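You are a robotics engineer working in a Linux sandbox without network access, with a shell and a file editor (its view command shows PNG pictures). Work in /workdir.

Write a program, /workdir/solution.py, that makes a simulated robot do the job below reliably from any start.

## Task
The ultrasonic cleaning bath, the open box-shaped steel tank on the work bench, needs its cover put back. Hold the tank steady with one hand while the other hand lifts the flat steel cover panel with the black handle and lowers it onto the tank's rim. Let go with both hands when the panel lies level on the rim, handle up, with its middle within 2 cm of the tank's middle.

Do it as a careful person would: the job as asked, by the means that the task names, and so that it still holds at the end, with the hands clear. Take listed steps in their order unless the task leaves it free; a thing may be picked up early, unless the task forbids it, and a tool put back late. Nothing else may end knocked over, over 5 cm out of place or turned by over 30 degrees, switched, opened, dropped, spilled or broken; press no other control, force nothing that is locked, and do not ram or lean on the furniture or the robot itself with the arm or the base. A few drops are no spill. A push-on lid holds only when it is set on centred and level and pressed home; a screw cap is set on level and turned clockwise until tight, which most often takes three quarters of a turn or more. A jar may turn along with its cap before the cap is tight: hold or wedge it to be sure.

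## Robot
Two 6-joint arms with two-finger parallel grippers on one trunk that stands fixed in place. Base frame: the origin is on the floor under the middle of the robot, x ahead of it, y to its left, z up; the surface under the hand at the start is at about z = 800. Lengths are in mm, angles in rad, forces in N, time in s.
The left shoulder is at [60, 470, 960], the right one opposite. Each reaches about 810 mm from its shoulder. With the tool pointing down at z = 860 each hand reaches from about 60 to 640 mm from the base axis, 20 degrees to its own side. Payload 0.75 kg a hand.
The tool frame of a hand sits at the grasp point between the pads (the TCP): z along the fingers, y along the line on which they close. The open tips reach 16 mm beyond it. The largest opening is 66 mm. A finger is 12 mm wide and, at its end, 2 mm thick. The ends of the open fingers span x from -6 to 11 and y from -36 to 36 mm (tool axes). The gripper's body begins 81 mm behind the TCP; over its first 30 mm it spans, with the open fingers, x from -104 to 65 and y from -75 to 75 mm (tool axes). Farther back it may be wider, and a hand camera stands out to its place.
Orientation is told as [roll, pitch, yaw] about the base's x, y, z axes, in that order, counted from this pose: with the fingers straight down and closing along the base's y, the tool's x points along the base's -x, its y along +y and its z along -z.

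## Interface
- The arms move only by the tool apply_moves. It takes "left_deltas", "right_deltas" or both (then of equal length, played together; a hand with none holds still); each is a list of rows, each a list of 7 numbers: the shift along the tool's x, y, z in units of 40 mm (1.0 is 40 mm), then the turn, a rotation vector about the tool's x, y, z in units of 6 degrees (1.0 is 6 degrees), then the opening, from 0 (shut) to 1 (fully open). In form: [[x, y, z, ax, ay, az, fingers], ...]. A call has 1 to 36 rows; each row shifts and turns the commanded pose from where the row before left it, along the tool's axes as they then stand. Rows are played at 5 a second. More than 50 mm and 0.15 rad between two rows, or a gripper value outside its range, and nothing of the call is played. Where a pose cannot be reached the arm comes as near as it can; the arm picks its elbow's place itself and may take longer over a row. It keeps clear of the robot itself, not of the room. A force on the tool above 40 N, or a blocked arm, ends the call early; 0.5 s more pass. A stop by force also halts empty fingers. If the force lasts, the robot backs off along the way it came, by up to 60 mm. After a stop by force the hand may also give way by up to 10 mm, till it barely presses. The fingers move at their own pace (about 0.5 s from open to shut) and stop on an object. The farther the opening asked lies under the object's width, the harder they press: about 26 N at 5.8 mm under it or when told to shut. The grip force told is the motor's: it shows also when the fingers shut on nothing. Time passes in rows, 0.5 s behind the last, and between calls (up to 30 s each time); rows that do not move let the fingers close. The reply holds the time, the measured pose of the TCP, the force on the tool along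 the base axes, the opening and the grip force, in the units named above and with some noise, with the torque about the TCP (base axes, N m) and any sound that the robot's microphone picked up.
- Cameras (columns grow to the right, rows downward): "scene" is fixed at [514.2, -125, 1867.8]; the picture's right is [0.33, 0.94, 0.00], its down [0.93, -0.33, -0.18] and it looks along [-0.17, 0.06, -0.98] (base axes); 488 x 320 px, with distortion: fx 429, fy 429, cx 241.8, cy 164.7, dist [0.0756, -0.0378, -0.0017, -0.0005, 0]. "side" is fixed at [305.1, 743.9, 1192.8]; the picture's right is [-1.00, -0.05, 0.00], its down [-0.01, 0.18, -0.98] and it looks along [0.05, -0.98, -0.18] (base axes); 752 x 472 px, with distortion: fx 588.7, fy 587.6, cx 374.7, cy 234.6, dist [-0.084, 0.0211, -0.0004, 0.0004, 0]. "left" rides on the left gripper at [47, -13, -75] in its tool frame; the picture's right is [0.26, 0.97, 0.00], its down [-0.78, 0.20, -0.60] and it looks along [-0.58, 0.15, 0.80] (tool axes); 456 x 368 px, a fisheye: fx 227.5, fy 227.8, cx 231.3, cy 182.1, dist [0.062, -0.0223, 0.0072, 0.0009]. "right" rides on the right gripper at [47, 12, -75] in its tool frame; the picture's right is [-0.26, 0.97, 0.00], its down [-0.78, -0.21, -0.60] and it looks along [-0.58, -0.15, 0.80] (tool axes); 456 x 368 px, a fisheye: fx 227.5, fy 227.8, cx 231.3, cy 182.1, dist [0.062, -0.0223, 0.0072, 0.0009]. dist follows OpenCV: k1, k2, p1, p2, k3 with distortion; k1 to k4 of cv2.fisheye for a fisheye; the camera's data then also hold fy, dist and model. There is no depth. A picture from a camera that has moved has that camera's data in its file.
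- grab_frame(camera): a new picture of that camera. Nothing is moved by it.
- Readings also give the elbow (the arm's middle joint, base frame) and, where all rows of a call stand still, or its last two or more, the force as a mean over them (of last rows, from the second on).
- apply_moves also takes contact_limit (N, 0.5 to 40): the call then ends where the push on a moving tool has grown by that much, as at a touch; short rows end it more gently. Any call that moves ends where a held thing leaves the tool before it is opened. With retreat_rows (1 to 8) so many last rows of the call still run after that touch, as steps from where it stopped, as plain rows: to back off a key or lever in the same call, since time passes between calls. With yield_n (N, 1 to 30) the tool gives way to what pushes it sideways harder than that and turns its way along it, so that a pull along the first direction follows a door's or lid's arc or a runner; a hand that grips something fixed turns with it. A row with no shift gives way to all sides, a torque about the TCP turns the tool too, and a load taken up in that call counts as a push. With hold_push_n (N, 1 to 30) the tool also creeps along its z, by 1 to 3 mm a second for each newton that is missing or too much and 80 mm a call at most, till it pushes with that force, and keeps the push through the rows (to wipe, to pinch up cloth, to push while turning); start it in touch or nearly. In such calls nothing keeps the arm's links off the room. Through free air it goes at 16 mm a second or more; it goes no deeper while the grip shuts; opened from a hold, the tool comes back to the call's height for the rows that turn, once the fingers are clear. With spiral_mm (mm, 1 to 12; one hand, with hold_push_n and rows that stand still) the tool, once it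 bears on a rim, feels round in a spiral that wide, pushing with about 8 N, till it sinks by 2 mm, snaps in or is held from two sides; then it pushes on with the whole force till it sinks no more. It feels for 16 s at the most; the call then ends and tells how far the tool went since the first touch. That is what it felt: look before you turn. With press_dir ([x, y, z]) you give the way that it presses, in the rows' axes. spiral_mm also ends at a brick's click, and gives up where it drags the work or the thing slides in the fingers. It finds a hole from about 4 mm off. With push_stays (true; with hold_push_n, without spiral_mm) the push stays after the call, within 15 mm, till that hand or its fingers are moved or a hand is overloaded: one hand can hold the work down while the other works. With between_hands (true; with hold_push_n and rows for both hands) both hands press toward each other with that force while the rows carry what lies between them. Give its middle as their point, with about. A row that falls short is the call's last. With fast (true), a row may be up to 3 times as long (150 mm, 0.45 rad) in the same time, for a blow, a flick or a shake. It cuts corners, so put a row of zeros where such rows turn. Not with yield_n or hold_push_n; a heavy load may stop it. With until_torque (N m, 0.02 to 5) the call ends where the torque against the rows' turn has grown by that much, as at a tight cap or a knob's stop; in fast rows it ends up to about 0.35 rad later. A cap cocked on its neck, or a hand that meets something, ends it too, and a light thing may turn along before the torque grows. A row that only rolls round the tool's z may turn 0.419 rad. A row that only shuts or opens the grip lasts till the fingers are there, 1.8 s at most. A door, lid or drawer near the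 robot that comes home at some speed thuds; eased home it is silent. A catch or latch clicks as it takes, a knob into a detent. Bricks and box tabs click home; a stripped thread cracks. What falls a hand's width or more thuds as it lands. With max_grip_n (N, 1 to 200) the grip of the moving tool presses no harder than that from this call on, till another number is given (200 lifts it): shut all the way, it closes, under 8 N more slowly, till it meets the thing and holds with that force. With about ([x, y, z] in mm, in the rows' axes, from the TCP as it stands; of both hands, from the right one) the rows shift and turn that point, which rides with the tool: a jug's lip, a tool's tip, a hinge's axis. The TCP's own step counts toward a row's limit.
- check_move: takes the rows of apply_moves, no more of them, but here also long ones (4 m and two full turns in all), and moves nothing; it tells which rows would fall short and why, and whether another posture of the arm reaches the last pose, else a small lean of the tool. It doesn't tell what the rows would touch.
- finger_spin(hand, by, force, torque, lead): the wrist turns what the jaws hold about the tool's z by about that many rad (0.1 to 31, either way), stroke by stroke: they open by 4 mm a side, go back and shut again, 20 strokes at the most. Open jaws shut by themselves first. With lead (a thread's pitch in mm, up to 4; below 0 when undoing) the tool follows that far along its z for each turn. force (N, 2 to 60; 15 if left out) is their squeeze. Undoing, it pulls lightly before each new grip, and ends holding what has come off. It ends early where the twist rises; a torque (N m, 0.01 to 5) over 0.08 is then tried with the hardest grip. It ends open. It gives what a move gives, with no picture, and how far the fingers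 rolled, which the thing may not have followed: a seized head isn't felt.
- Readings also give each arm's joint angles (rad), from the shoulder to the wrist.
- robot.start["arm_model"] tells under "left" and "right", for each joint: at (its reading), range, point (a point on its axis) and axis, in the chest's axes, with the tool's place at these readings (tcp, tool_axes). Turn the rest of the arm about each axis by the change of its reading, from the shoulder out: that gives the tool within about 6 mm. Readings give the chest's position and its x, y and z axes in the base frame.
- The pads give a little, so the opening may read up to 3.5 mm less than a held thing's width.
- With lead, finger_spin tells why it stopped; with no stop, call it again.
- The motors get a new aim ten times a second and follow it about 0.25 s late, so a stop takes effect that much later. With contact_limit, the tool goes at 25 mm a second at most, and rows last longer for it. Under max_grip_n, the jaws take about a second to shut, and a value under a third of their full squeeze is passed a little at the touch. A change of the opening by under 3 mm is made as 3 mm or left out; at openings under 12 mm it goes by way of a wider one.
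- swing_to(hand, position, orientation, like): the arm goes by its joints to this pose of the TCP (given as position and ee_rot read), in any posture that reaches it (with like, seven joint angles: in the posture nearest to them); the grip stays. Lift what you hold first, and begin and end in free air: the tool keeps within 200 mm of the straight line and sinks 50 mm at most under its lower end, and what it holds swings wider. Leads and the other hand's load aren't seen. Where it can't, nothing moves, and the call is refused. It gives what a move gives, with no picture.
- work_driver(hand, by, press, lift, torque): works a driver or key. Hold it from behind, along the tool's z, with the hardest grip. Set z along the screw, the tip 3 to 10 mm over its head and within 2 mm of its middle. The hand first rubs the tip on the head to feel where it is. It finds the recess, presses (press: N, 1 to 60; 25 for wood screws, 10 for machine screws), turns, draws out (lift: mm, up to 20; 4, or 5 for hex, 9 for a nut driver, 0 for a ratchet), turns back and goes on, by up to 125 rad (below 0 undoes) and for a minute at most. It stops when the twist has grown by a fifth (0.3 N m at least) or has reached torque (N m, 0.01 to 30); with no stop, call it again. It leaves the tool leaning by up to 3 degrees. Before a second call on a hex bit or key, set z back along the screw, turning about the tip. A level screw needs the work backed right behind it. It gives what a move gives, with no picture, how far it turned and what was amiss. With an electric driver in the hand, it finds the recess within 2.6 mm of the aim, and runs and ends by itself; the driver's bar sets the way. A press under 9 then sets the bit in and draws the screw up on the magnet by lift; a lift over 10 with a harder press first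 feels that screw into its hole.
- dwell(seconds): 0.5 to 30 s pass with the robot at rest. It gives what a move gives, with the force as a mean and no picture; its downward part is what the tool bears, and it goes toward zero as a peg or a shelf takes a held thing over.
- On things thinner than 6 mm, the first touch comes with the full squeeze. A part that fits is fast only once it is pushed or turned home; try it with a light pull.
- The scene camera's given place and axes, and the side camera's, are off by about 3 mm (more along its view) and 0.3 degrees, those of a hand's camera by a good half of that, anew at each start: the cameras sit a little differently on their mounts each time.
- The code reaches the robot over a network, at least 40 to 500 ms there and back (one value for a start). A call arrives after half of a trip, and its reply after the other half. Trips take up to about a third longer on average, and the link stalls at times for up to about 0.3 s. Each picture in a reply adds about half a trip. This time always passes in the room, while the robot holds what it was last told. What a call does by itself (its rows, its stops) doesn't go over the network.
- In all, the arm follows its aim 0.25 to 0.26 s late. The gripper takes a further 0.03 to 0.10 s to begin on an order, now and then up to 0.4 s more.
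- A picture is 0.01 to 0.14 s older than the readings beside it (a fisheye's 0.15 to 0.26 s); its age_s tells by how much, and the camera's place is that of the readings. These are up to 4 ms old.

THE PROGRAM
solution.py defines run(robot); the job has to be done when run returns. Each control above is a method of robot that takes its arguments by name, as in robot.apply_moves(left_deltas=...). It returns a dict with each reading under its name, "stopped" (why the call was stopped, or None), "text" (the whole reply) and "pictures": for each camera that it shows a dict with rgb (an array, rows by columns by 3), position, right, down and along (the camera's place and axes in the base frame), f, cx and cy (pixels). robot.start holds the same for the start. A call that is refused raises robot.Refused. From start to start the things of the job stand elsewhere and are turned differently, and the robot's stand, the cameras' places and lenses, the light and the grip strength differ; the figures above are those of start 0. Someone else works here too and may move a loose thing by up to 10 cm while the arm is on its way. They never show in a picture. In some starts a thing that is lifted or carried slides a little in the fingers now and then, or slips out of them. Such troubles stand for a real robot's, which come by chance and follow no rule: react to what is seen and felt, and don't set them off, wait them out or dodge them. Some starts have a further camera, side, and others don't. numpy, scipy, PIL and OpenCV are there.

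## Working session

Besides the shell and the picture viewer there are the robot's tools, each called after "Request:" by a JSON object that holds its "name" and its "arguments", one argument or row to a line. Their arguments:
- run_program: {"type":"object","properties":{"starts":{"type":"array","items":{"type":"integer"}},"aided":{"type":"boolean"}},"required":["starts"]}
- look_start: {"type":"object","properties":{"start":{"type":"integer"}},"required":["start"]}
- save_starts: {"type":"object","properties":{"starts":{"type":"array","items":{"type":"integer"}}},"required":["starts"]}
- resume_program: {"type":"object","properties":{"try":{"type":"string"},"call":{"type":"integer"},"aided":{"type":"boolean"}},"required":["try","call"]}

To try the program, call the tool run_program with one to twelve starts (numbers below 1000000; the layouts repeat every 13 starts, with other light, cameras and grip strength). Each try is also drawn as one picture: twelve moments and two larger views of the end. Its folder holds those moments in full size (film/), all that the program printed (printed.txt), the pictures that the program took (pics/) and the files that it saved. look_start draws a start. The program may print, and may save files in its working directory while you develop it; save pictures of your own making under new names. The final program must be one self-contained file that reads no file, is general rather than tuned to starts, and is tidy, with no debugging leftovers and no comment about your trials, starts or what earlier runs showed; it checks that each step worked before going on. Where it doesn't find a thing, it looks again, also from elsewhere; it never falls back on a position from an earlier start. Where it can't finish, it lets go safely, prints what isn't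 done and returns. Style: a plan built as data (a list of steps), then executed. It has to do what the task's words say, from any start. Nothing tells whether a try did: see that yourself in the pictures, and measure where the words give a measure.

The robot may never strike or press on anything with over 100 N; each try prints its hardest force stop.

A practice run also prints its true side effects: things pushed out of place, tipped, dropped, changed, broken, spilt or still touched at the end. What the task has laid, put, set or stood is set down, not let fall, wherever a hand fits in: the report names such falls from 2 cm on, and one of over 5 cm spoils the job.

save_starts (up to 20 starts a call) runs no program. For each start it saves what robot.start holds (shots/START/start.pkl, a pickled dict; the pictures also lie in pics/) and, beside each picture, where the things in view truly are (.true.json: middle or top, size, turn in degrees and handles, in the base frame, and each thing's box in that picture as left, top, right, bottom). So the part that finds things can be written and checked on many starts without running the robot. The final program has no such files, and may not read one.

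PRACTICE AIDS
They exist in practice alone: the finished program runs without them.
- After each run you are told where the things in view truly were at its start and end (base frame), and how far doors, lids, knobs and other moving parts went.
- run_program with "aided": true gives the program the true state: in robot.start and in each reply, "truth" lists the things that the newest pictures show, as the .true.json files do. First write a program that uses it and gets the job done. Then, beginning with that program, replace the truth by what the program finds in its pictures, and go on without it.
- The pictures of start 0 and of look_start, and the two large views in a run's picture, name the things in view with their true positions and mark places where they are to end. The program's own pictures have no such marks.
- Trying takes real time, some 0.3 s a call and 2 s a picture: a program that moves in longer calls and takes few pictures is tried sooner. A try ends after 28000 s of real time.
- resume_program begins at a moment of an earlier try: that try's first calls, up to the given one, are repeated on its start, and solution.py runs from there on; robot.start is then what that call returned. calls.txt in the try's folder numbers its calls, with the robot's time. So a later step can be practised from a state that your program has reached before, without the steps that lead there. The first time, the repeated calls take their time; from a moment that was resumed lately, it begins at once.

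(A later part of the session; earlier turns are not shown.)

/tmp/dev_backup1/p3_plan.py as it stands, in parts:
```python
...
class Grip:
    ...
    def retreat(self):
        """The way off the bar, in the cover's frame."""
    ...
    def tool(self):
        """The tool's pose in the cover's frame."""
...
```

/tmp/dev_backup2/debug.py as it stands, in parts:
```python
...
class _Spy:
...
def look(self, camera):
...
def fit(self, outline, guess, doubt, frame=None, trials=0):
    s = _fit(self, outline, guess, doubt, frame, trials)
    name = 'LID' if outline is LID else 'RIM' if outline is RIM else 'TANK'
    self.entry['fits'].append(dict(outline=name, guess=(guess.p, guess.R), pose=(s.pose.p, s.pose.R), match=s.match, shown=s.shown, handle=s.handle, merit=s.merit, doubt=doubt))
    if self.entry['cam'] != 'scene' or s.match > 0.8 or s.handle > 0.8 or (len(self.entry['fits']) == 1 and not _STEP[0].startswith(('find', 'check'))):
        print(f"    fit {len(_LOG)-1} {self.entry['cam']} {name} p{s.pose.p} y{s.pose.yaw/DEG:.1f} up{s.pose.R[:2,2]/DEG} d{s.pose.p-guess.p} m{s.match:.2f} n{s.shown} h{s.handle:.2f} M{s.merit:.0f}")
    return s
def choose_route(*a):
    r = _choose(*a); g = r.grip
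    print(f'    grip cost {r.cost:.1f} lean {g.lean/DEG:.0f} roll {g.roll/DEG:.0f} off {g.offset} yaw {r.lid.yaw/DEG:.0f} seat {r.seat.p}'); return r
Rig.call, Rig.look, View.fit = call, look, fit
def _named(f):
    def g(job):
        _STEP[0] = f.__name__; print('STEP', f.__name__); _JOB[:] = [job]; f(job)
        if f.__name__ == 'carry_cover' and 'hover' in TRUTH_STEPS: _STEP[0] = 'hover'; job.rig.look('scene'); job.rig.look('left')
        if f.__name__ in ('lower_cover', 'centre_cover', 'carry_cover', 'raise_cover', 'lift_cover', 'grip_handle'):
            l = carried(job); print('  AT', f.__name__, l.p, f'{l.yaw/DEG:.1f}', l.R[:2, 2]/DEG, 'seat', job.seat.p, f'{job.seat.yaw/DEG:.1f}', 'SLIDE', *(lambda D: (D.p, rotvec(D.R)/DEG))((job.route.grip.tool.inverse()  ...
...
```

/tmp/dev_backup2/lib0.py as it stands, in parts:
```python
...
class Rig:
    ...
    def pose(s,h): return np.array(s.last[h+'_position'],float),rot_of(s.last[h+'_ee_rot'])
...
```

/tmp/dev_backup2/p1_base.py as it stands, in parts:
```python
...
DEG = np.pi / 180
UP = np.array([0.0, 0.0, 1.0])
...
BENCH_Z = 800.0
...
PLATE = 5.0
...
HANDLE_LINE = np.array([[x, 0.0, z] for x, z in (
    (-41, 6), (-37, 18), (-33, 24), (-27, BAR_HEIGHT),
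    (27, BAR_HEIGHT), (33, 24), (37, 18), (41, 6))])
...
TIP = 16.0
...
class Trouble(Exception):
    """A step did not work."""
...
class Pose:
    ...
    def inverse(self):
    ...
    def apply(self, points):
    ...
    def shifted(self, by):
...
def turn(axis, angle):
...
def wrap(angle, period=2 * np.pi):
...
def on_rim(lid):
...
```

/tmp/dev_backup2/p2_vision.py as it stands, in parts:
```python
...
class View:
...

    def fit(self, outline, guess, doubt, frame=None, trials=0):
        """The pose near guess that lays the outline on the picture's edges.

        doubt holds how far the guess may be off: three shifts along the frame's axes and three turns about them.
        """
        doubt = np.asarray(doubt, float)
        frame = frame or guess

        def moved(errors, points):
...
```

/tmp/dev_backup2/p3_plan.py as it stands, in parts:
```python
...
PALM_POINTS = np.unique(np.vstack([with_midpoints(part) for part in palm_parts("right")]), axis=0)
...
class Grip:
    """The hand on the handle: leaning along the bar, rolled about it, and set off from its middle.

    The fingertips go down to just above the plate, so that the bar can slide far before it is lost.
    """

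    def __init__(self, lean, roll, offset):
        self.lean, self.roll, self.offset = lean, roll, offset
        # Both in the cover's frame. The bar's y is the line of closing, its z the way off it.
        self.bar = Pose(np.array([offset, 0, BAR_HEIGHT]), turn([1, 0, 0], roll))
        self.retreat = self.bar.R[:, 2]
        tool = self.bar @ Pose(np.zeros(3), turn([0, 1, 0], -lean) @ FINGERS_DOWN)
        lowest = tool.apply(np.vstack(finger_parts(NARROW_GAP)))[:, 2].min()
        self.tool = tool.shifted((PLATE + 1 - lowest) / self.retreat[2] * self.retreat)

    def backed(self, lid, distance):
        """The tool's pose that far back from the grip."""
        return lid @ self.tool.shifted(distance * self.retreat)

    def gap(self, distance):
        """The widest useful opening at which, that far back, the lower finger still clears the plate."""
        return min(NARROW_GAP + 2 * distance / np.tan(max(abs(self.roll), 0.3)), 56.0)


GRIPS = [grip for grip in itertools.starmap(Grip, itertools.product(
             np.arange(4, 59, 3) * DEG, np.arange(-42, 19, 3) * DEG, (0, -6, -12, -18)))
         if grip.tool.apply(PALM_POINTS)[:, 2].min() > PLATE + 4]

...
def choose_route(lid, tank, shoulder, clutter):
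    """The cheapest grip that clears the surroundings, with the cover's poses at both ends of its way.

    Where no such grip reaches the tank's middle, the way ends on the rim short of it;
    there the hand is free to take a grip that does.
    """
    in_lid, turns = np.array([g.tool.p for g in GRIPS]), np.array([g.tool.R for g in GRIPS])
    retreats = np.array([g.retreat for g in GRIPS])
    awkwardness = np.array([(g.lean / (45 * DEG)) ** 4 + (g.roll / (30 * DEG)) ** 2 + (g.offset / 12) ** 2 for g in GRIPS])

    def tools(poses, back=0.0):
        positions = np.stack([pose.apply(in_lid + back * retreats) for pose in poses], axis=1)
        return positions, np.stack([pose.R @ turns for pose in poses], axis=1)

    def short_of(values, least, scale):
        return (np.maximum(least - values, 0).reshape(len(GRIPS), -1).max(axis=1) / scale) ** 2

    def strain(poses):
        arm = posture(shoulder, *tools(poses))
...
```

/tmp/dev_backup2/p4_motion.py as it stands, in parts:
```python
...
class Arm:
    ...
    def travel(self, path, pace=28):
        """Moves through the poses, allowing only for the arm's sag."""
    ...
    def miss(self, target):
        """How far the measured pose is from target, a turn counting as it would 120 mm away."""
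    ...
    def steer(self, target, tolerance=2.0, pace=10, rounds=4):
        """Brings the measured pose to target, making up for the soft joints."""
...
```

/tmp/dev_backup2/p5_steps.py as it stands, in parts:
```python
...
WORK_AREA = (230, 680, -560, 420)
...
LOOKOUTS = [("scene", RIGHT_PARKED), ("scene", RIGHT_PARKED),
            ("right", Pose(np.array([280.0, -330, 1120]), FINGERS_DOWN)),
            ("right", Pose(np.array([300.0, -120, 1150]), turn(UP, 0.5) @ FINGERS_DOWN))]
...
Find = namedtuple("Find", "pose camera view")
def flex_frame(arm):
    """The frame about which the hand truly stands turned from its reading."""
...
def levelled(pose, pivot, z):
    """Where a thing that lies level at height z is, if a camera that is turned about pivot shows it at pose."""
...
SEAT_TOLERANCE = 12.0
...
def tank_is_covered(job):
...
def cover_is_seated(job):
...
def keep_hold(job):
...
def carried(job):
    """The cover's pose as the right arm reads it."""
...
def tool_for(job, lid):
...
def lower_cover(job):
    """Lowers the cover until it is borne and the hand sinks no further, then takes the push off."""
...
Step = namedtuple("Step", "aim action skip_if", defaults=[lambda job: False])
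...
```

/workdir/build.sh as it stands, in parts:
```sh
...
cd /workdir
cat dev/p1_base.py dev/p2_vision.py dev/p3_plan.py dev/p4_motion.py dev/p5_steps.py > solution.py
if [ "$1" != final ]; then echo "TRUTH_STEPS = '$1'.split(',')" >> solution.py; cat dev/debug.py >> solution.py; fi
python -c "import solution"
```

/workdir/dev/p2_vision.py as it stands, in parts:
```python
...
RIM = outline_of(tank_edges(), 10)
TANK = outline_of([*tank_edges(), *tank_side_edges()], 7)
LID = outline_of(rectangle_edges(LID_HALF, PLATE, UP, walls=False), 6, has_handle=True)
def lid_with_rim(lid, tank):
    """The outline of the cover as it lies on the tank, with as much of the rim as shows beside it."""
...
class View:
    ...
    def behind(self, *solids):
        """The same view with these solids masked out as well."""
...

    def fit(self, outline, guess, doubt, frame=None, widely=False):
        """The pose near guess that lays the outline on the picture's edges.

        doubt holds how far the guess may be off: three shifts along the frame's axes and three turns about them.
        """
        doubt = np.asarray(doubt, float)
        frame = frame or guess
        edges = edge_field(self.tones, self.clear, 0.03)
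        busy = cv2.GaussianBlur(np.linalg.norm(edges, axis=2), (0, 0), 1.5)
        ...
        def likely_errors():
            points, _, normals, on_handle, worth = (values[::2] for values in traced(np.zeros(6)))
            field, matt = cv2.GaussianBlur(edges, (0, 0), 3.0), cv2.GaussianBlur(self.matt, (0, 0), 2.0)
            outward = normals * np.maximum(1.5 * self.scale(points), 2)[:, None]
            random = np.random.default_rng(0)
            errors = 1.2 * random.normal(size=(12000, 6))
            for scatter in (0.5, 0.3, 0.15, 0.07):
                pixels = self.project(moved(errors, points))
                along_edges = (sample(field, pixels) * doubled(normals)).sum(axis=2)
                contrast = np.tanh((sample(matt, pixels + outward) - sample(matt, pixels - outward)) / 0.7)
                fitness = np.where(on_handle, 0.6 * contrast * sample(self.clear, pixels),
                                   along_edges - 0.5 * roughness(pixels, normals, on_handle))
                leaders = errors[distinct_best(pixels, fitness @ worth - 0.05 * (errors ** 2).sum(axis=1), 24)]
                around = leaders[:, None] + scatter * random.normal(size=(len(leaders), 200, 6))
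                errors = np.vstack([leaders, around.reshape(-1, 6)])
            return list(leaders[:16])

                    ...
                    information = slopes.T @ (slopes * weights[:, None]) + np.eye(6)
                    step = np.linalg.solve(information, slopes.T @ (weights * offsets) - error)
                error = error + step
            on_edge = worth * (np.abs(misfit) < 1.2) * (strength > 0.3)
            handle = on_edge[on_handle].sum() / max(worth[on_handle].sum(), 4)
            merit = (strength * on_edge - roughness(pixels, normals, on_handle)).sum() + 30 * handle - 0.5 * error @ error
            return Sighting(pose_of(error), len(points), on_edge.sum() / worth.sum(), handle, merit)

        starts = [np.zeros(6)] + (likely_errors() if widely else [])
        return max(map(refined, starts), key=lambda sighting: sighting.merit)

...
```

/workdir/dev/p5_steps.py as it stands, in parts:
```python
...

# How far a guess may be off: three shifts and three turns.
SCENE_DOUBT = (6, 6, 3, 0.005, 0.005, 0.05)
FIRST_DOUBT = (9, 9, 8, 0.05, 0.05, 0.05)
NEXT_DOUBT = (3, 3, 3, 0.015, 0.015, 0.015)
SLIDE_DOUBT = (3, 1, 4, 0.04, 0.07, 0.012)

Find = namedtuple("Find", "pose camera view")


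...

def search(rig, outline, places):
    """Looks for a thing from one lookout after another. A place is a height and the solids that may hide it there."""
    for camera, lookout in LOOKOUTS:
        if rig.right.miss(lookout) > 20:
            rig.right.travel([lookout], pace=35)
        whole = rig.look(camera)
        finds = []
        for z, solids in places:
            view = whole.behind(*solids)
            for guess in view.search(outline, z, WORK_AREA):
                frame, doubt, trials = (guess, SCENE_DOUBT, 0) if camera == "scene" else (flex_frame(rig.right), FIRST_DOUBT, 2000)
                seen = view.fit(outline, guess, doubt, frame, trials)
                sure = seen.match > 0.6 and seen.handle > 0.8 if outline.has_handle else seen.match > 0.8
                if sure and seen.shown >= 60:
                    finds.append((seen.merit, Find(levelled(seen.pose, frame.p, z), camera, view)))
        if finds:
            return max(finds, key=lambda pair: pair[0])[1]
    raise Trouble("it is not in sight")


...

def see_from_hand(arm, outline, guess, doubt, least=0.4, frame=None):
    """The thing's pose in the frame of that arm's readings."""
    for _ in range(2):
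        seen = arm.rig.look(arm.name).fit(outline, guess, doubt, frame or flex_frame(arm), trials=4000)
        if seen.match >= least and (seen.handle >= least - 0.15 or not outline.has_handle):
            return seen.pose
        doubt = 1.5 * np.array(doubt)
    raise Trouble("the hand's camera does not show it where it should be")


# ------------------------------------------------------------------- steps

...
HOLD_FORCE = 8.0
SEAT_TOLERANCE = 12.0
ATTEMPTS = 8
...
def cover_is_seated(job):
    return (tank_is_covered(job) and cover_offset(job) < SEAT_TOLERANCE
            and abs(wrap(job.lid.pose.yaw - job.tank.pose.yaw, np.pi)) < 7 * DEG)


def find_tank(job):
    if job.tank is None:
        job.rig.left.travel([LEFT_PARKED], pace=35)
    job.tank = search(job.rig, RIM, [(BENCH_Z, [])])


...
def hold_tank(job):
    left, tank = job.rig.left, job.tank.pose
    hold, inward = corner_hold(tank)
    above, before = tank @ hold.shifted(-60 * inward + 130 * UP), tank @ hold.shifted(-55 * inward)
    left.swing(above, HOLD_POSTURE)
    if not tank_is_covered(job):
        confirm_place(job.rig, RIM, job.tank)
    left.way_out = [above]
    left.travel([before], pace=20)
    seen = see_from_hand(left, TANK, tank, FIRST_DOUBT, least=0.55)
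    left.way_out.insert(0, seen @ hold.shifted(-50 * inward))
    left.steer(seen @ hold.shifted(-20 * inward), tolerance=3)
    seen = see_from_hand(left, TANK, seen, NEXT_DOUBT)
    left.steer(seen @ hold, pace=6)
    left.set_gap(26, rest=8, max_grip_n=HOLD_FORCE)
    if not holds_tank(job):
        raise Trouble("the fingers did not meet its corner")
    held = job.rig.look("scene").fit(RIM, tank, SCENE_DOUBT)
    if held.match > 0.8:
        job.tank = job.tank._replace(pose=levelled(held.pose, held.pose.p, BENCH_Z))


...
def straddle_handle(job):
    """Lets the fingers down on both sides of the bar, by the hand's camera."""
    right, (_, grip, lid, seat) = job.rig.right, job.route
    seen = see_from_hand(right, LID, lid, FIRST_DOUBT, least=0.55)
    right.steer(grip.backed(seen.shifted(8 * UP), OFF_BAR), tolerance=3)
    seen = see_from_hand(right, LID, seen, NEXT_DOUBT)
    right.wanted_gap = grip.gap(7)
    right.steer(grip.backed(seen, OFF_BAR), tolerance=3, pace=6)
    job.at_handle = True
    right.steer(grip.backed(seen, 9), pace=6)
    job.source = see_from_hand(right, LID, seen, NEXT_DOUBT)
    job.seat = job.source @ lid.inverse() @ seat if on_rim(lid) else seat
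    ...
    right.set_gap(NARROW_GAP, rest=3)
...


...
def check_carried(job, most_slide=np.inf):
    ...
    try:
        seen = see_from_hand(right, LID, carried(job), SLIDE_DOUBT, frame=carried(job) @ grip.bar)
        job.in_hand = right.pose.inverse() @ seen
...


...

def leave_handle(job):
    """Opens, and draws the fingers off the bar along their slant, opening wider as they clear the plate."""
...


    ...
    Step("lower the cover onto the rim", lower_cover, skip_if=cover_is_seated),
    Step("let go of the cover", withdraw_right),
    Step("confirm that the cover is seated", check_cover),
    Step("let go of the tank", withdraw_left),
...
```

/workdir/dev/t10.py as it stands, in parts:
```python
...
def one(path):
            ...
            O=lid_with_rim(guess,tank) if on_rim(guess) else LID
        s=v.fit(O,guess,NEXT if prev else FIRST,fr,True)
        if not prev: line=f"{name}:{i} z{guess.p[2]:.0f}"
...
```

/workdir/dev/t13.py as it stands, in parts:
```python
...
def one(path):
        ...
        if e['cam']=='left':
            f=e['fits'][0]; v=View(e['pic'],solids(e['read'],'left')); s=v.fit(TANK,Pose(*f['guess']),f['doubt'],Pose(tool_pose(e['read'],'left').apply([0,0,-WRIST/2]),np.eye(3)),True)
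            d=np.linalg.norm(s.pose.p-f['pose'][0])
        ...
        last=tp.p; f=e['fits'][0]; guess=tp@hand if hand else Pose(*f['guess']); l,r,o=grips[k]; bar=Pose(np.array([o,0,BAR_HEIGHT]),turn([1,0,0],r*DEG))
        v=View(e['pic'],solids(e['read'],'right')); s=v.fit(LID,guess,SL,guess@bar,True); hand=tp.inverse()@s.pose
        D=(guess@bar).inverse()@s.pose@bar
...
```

View /workdir/pics/m.png

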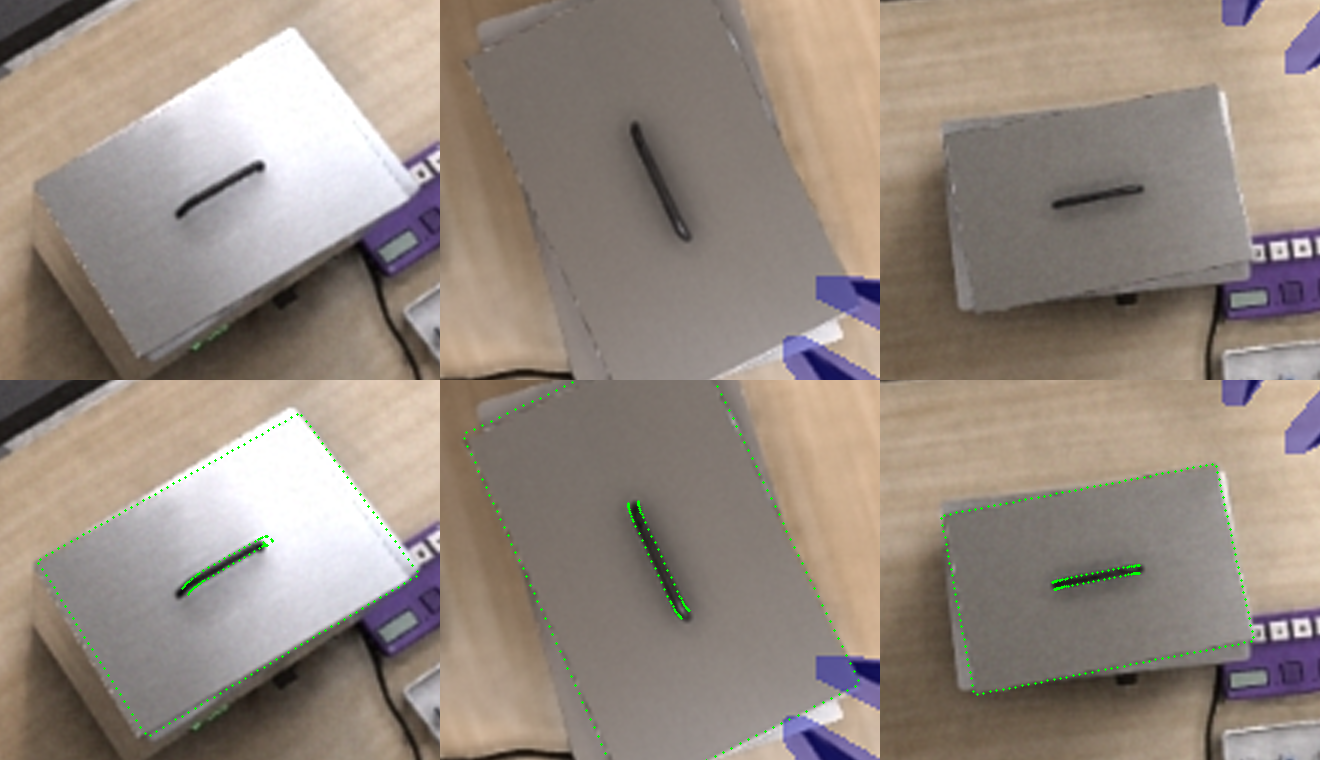

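```bash
cd /workdir && python - <<'E'
def sub(p,pairs):
    s=open(p).read()
    for a,b in pairs:
        assert s.count(a)==1,(a,s.count(a))
        s=s.replace(a,b)
    open(p,'w').write(s)
sub('dev/p2_vision.py',[("frame=None, widely=False):","frame=None):"),
("""        starts = [np.zeros(6)] + (likely_errors() if widely else [])
        return max(map(refined, starts), key""","""        return max(map(refined, [np.zeros(6), *likely_errors()]), key"""),
("return list(leaders[:16])","return leaders[:16]")])
sub('dev/p3_plan.py',[
("""    The fingertips go down to just above the plate, so that the bar can slide far before it is lost.
""","""    The fingertips go down to just above the plate, so that the bar can slide far before it is lost.
    A rolled hand stays short of that where it would pinch the handle's bend, which twists the cover.
"""),
("""        self.tool = tool.shifted((PLATE + 1 - lowest) / self.retreat[2] * self.retreat)
""","""        over_plate = (PLATE + 1 - lowest) / self.retreat[2]
        x, _, z = tool.inverse().apply(HANDLE_LINE[1])
        off_bend = 5 + np.interp(z, (-45, TIP), (32, 11)) - x if abs(roll) > 10 * DEG else -np.inf
        self.shortness = max(off_bend - over_plate, 0)
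        self.tool = tool.shifted((over_plate + self.shortness) * self.retreat)
"""),
("""         if grip.tool.apply(PALM_POINTS)[:, 2].min() > PLATE + 4]""","""         if grip.shortness < 7 and grip.tool.apply(PALM_POINTS)[:, 2].min() > PLATE + 4]"""),
("""    awkwardness = np.array([(g.lean / (45 * DEG)) ** 4 + (g.roll / (30 * DEG)) ** 2 + (g.offset / 12) ** 2 for g in GRIPS])
""","""    awkwardness = np.array([(g.lean / (45 * DEG)) ** 4 + (g.roll / (30 * DEG)) ** 2 + (g.offset / 12) ** 2
                            + (g.shortness / 5) ** 2 for g in GRIPS])
""")])
s=open('dev/p5_steps.py').read()
a=s.index("# How far a guess may be off"); b=s.index("Find = namedtuple")
s=s[:a]+'''# How far a guess may be off: three shifts and three turns.
SCENE_DOUBT = (6, 6, 3, 0.005, 0.005, 0.05)
LANDING_DOUBT = (12, 12, 4, 0.02, 0.02, 0.06)
FIRST_DOUBT = (10, 10, 9, 0.06, 0.06, 0.06)
NEXT_DOUBT = (5, 5, 4, 0.03, 0.03, 0.03)
SLIDE_DOUBT = (3, 1, 4, 0.08, 0.08, 0.03)

'''+s[b:]
a=s.index("def search(rig"); b=s.index("# ------------------------------------------------------------------- steps")
s=s[:a]+'''def is_sure(outline, seen):
    return seen.shown >= 60 and (seen.match > 0.45 and seen.handle > 0.85 if outline.has_handle else seen.match > 0.8)


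def search(rig, outline, places):
    """Looks for a thing from one lookout after another. A place is a height and the solids that may hide it there."""
    for camera, lookout in LOOKOUTS:
        if rig.right.miss(lookout) > 20:
            rig.right.travel([lookout], pace=35)
        whole = rig.look(camera)
        finds = []
        for z, solids in places:
            view = whole.behind(*solids)
            for guess in view.search(outline, z, WORK_AREA):
                frame, doubt = (guess, SCENE_DOUBT) if camera == "scene" else (flex_frame(rig.right), FIRST_DOUBT)
                seen = view.fit(outline, guess, doubt, frame)
                if is_sure(outline, seen):
                    finds.append((seen.merit, Find(levelled(seen.pose, frame.p, z), camera, view)))
        if finds:
            return max(finds, key=lambda pair: pair[0])[1]
    raise Trouble("it is not in sight")


def confirm_place(rig, outline, find, solids=()):
    """Makes sure that what the scene camera found has not been moved since."""
    if find.camera != "scene":
        return
    view = rig.look("scene").behind(*solids)
    there, *rivals = (view.fit(outline, guess, SCENE_DOUBT)
                      for guess in [find.pose, *view.search(outline, find.pose.p[2], WORK_AREA, count=2)])
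    outdone = any(is_sure(outline, rival) and rival.match > there.match + 0.15 for rival in rivals)
    if there.shown >= 40 and (outdone or np.linalg.norm((there.pose.p - find.pose.p)[:2]) > 9):
        raise Trouble("it has been moved")


def see_from_hand(arm, outline, guess, doubt, least_handle=0.55, frame=None):
    """The thing's pose in the frame of that arm's readings."""
    for _ in range(2):
        seen = arm.rig.look(arm.name).fit(outline, guess, doubt, frame or flex_frame(arm))
        if seen.match > 0.5 and seen.handle > least_handle if outline.has_handle else seen.match > 0.65:
            return seen.pose
        doubt = 1.5 * np.array(doubt)
    raise Trouble("the hand's camera does not show it where it should be")


'''+s[b:]
open('dev/p5_steps.py','w').write(s)
sub('dev/p5_steps.py',[
("SEAT_TOLERANCE = 12.0","SEAT_TOLERANCE = 13.0"),
("np.pi)) < 7 * DEG)","np.pi)) < 10 * DEG)"),
("see_from_hand(left, TANK, tank, FIRST_DOUBT, least=0.55)","see_from_hand(left, TANK, tank, FIRST_DOUBT)"),
("""    held = job.rig.look("scene").fit(RIM, tank, SCENE_DOUBT)
    if held.match > 0.8:
        job.tank = job.tank._replace(pose=levelled(held.pose, held.pose.p, BENCH_Z))
""","""    if not tank_is_covered(job):
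        find_tank(job)
"""),
("""    seen = see_from_hand(right, LID, lid, FIRST_DOUBT, least=0.55)
""","""    outline = lid_with_rim(lid, job.tank.pose) if on_rim(lid) else LID
    seen = see_from_hand(right, outline, lid, FIRST_DOUBT, least_handle=0.2)
"""),
("    seen = see_from_hand(right, LID, seen, NEXT_DOUBT)","    seen = see_from_hand(right, outline, seen, NEXT_DOUBT)"),
("job.source = see_from_hand(right, LID, seen, NEXT_DOUBT)","job.source = see_from_hand(right, outline, seen, NEXT_DOUBT)"),
("SLIDE_DOUBT, frame=carried","SLIDE_DOUBT, least_handle=0.4, frame=carried"),
("""def leave_handle(job):""",'''def nudge_cover(job):
    """Slides the cover the last bit, as far as the scene camera shows it beside the hand to lie off its seat."""
    right, seat = job.rig.right, job.route.seat
    for _ in range(3):
        seen = job.rig.look("scene").fit(LID, seat, LANDING_DOUBT)
        shift, twist = (seat.p - seen.pose.p) * [1, 1, 0], wrap(seat.yaw - seen.pose.yaw)
        if not is_sure(LID, seen) or np.linalg.norm(shift) < 6 and abs(twist) < 3 * DEG:
            return
        keep_hold(job)
        lid = carried(job)
        right.steer(tool_for(job, Pose(lid.p + shift, turn(UP, twist) @ lid.R)), pace=4, rounds=3)
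        lower_cover(job)


def leave_handle(job):'''),
("""    Step("let go of the cover", withdraw_right),
    Step("confirm""","""    Step("nudge the cover onto its seat", nudge_cover, skip_if=lambda job: cover_is_seated(job) or lands_short(job)),
    Step("let go of the cover", withdraw_right),
    Step("confirm"""),
("""def find_tank(job):""","""def lands_short(job):
    return np.linalg.norm((job.route.seat.p - job.tank.pose.p)[:2]) > SEAT_TOLERANCE


def find_tank(job):"""),
])
sub('dev/debug.py',[("frame=None, trials=0):","frame=None):"),("doubt, frame, trials)","doubt, frame)"),
("name = 'LID' if outline is LID else","name = 'LID' if outline.has_handle else"),
("off {g.offset} yaw","off {g.offset} short {g.shortness:.1f} yaw"),("if f.__name__ in ('lower_cover',","if f.__name__ in ('nudge_cover', 'lower_cover',")])
E
sed -i 's/,fr,True)/,fr)/; s/guess@bar,True)/guess@bar)/; s/np.eye(3)),True)/np.eye(3)))/' dev/t10.py dev/t13.py
./build.sh none; cat dev/t3.py; python dev/t3.py 0 1 2 3 4 5 6 7 8 9 10 11 12; grep -h "left TANK" runs/0{08,09,10,11}*/trace.txt | sed 's/.* m\([0-9.]*\) .*/\1/' | sort | head -5 | xargs
```

```text
exec(open('/workdir/dev/vis.py').read())
S=np.array([60,-470,960.]); ims=[]
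def show(s,lid,tank,cl):
    t0=time.time()
    c,g,l,seat=choose_route(lid,tank,S,cl)
    T=seat.shifted(HOVER*UP)@g.tool; T0=l@g.tool
    a=[x[0] for x in posture(S,T.p[None],T.R[None])]; b=[x[0] for x in posture(S,T0.p[None],T0.R[None])]
    print(s,f'cost {c:.1f} short {np.linalg.norm((seat.p-tank.p)[:2]):.0f} lean {g.lean/DEG:.0f} roll {g.roll/DEG:.0f} off {g.offset} yaw {l.yaw/DEG:.0f} palm {g.tool.apply(PALM_POINTS)[:,2].min()-PLATE:.0f} | hover span {a[0]:.0f} bend {a[1]:.2f} | pick span {b[0]:.0f} bend {b[1]:.2f} q4 {b[2]:.2f} q6 {b[3]:.2f} tankclr {distance_to_tank(tank,T0.apply(PALM_POINTS)).min():.0f}  {time.time()-t0:.1f}s')
    return seat
for s in map(int,sys.argv[1:]):
    d,tank,lid=load(s)
    v=View(d['pictures']['scene'],solids(d,'scene')+[tank_corners(tank),STAND,lid.apply(LID_SOLID)])
    cl=v.clutter(lid)
    seat=show(s,lid,tank,cl)
    if s in (0,2,3,7): show('   rim',seat,tank,cl)
0 cost 11.3 short 75 lean 28 roll -18 off -12 yaw 88 palm 52 | hover span 567 bend 1.09 | pick span 252 bend 0.39 q4 1.26 q6 -2.50 tankclr 225  0.2s
   rim cost 2.3 short 0 lean 46 roll -30 off -6 yaw 90 palm 18 | hover span 562 bend 0.65 | pick span 498 bend 0.47 q4 0.54 q6 -1.35 tankclr 31  0.0s
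1 cost 3.0 short 0 lean 52 roll -21 off 0 yaw 7 palm 16 | hover span 569 bend 0.72 | pick span 436 bend 0.80 q4 -1.43 q6 1.70 tankclr 30  0.2s
2 cost 1.0 short 0 lean 40 roll -18 off 0 yaw -8 palm 36 | hover span 564 bend 0.91 | pick span 409 bend 0.84 q4 -1.07 q6 1.56 tankclr 58  0.2s
   rim cost 1.0 short 0 lean 40 roll -18 off 0 yaw 90 palm 36 | hover span 564 bend 0.91 | pick span 553 bend 0.82 q4 0.34 q6 -0.97 tankclr 41  0.0s
3 cost 11.3 short 75 lean 52 roll -9 off -6 yaw -3 palm 17 | hover span 565 bend 0.88 | pick span 443 bend 0.98 q4 -1.19 q6 1.96 tankclr 24  0.2s
   rim cost 8.6 short 0 lean 58 roll -33 off -6 yaw 90 palm 5 | hover span 577 bend 0.54 | pick span 513 bend 0.41 q4 1.05 q6 -1.85 tankclr 29  0.0s
4 cost 2.3 short 0 lean 43 roll -36 off 0 yaw -8 palm 12 | hover span 562 bend 0.61 | pick span 425 bend 1.23 q4 -1.00 q6 1.54 tankclr 46  0.2s
5 cost 1.0 short 0 lean 40 roll -18 off 0 yaw -5 palm 36 | hover span 564 bend 0.91 | pick span 342 bend 0.94 q4 -1.01 q6 1.84 tankclr 66  0.2s
6 cost 9.9 short 75 lean 34 roll -15 off 0 yaw 91 palm 45 | hover span 567 bend 1.05 | pick span 273 bend 0.49 q4 1.34 q6 -2.52 tankclr 195  0.2s
7 cost 11.1 short 0 lean 55 roll -27 off -12 yaw -11 palm 15 | hover span 579 bend 0.72 | pick span 442 bend 1.20 q4 -1.17 q6 1.75 tankclr 31  0.2s
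   rim cost 5.4 short 0 lean 43 roll -42 off -12 yaw 90 palm 6 | hover span 571 bend 0.57 | pick span 563 bend 0.49 q4 0.10 q6 -1.04 tankclr 11  0.0s
8 cost 1.0 short 0 lean 40 roll -18 off 0 yaw 8 palm 36 | hover span 564 bend 0.91 | pick span 356 bend 0.76 q4 -1.19 q6 1.68 tankclr 34  0.2s
9 cost 10.9 short 75 lean 49 roll -15 off 0 yaw 6 palm 22 | hover span 567 bend 0.83 | pick span 470 bend 0.83 q4 -1.21 q6 1.61 tankclr 24  0.2s
10 cost 5.4 short 0 lean 43 roll -42 off -12 yaw 13 palm 6 | hover span 571 bend 0.57 | pick span 405 bend 1.09 q4 -1.23 q6 1.44 tankclr 35  0.2s
11 cost 8.1 short 0 lean 49 roll -39 off -12 yaw 15 palm 6 | hover span 577 bend 0.55 | pick span 464 bend 0.98 q4 -1.36 q6 1.35 tankclr 22  0.2s
12 cost 8.8 short 0 lean 55 roll -6 off -12 yaw -71 palm 11 | hover span 576 bend 0.90 | pick span 423 bend 1.48 q4 -0.70 q6 2.46 tankclr 58  0.2s
0.75 0.77 0.78 0.78 0.78
```

```bash
cd /workdir && ls && cat build.sh && wc -l dev/p*.py solution.py && cat dev/p1_base.py
```

```text
build.sh
dev
pics
runs
shots
solution.py
start0
summ.py
trace.txt
#!/bin/bash
cd /workdir
cat dev/p1_base.py dev/p2_vision.py dev/p3_plan.py dev/p4_motion.py dev/p5_steps.py > solution.py
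if [ "$1" != final ]; then echo "TRUTH_STEPS = '$1'.split(',')" >> solution.py; cat dev/debug.py >> solution.py; fi
python -c "import solution"
   144 dev/p1_base.py
   317 dev/p2_vision.py
   158 dev/p3_plan.py
   155 dev/p4_motion.py
   427 dev/p5_steps.py
  1266 solution.py
  2467 total
"""Puts the cover back on the ultrasonic bath.

The left hand holds the tank by a vertical corner, below the rim. The right hand
takes the cover by its handle, slanted far enough to reach over the tank, and
lowers it onto the rim. Lengths are in mm and angles in rad, in the base frame.
"""
import copy
import itertools
from collections import namedtuple
from dataclasses import dataclass

import cv2
import numpy as np
from scipy.spatial.transform import Rotation

DEG = np.pi / 180
UP = np.array([0.0, 0.0, 1.0])

# The work.
BENCH_Z = 800.0
TANK_HALF = np.array([135.0, 88.0])
OPENING_HALF = np.array([107.0, 60.0])
TANK_HEIGHT = 180.0
TANK_FEET = 8.0
RIM_Z = BENCH_Z + TANK_HEIGHT
LID_HALF = np.array([131.0, 84.0])
PLATE = 5.0
BAR_HEIGHT = 26.5
BAR_RADIUS = 3.4
HANDLE_LINE = np.array([[x, 0.0, z] for x, z in (
    (-41, 6), (-37, 18), (-33, 24), (-27, BAR_HEIGHT),
    (27, BAR_HEIGHT), (33, 24), (37, 18), (41, 6))])

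# The robot.
FINGERS_DOWN = np.diag([-1.0, 1.0, -1.0])
FULL_GAP = 66.0
TIP = 16.0
WRIST = 200.0
STAND_FRONT, STAND_TOP = 172.0, 833.0


class Trouble(Exception):
    """A step did not work."""


# ---------------------------------------------------------------- geometry

@dataclass(frozen=True)
class Pose:
    p: np.ndarray
    R: np.ndarray

    def __matmul__(self, other):
        return Pose(self.p + self.R @ other.p, self.R @ other.R)

    def inverse(self):
        return Pose(-self.R.T @ self.p, self.R.T)

    def apply(self, points):
        return np.asarray(points) @ self.R.T + self.p

    def shifted(self, by):
        return Pose(self.p + by, self.R)

    @property
    def yaw(self):
        return np.arctan2(self.R[1, 0], self.R[0, 0])

    @property
    def tilt(self):
        return np.arccos(np.clip(self.R[2, 2], -1, 1))


def turn(axis, angle):
    return Rotation.from_rotvec(np.asarray(axis, float) * angle).as_matrix()


def rotvec(R):
    return Rotation.from_matrix(R).as_rotvec()


def level_pose(x, y, z, yaw):
    return Pose(np.array([x, y, z], float), turn(UP, yaw))


def unit(v):
    return v / (np.linalg.norm(v, axis=-1, keepdims=True) + 1e-12)


def wrap(angle, period=2 * np.pi):
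    return (angle + period / 2) % period - period / 2


def box(xs, ys, zs):
    return np.array(list(itertools.product(xs, ys, zs)), float)


def with_midpoints(corners):
    first, second = np.triu_indices(len(corners))
    return (corners[first] + corners[second]) / 2


def rod(start, end, radius):
    cube = box(*[(-radius, radius)] * 3)
    return np.vstack([start + cube, end + cube])


def finger_parts(gap):
    """Both fingers as convex solids in the tool frame."""
    inner = gap / 2
    finger = np.vstack([box((-3, 11), (inner, inner + 2), (TIP,)),
                        box((-28, 32), (inner + 4, inner + 27), (-45,)),
                        box((-22, 26), (inner + 5, inner + 28), (-81,))])
    return [finger, finger * [1, -1, 1]]


def palm_parts(hand):
    """Rail, wrist housing, bracket and camera as convex solids in the tool frame."""
    side = 1 if hand == "right" else -1
    return [box((-22, 24), (-75, 75), (-81, -105)),
            box((-33, 25), (-40, 40), (-105, -WRIST - 20)),
            box((-112, -35), (-22, 22), (-102, -142)),
            np.array([[53, 12 * side, -81]]) + 13 * np.vstack([np.eye(3), -np.eye(3)])]


def tank_corners(tank):
    return tank.apply(box(TANK_HALF[:1] * [-1, 1], TANK_HALF[1:] * [-1, 1], (0, TANK_HEIGHT)))


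def distance_to_tank(tank, points):
    """Distance of points from the tank's outside; zero within."""
    local = tank.inverse().apply(points) - [0, 0, TANK_HEIGHT / 2]
    beyond = np.abs(local) - [*TANK_HALF, TANK_HEIGHT / 2]
    return np.linalg.norm(np.maximum(beyond, 0), axis=-1)


def on_rim(lid):
    return lid.p[2] > BENCH_Z + TANK_HEIGHT / 2


def tool_pose(reading, hand):
    angles = Rotation.from_euler("xyz", reading[f"{hand}_ee_rot"])
    return Pose(np.array(reading[f"{hand}_position"], float), angles.as_matrix() @ FINGERS_DOWN)
```

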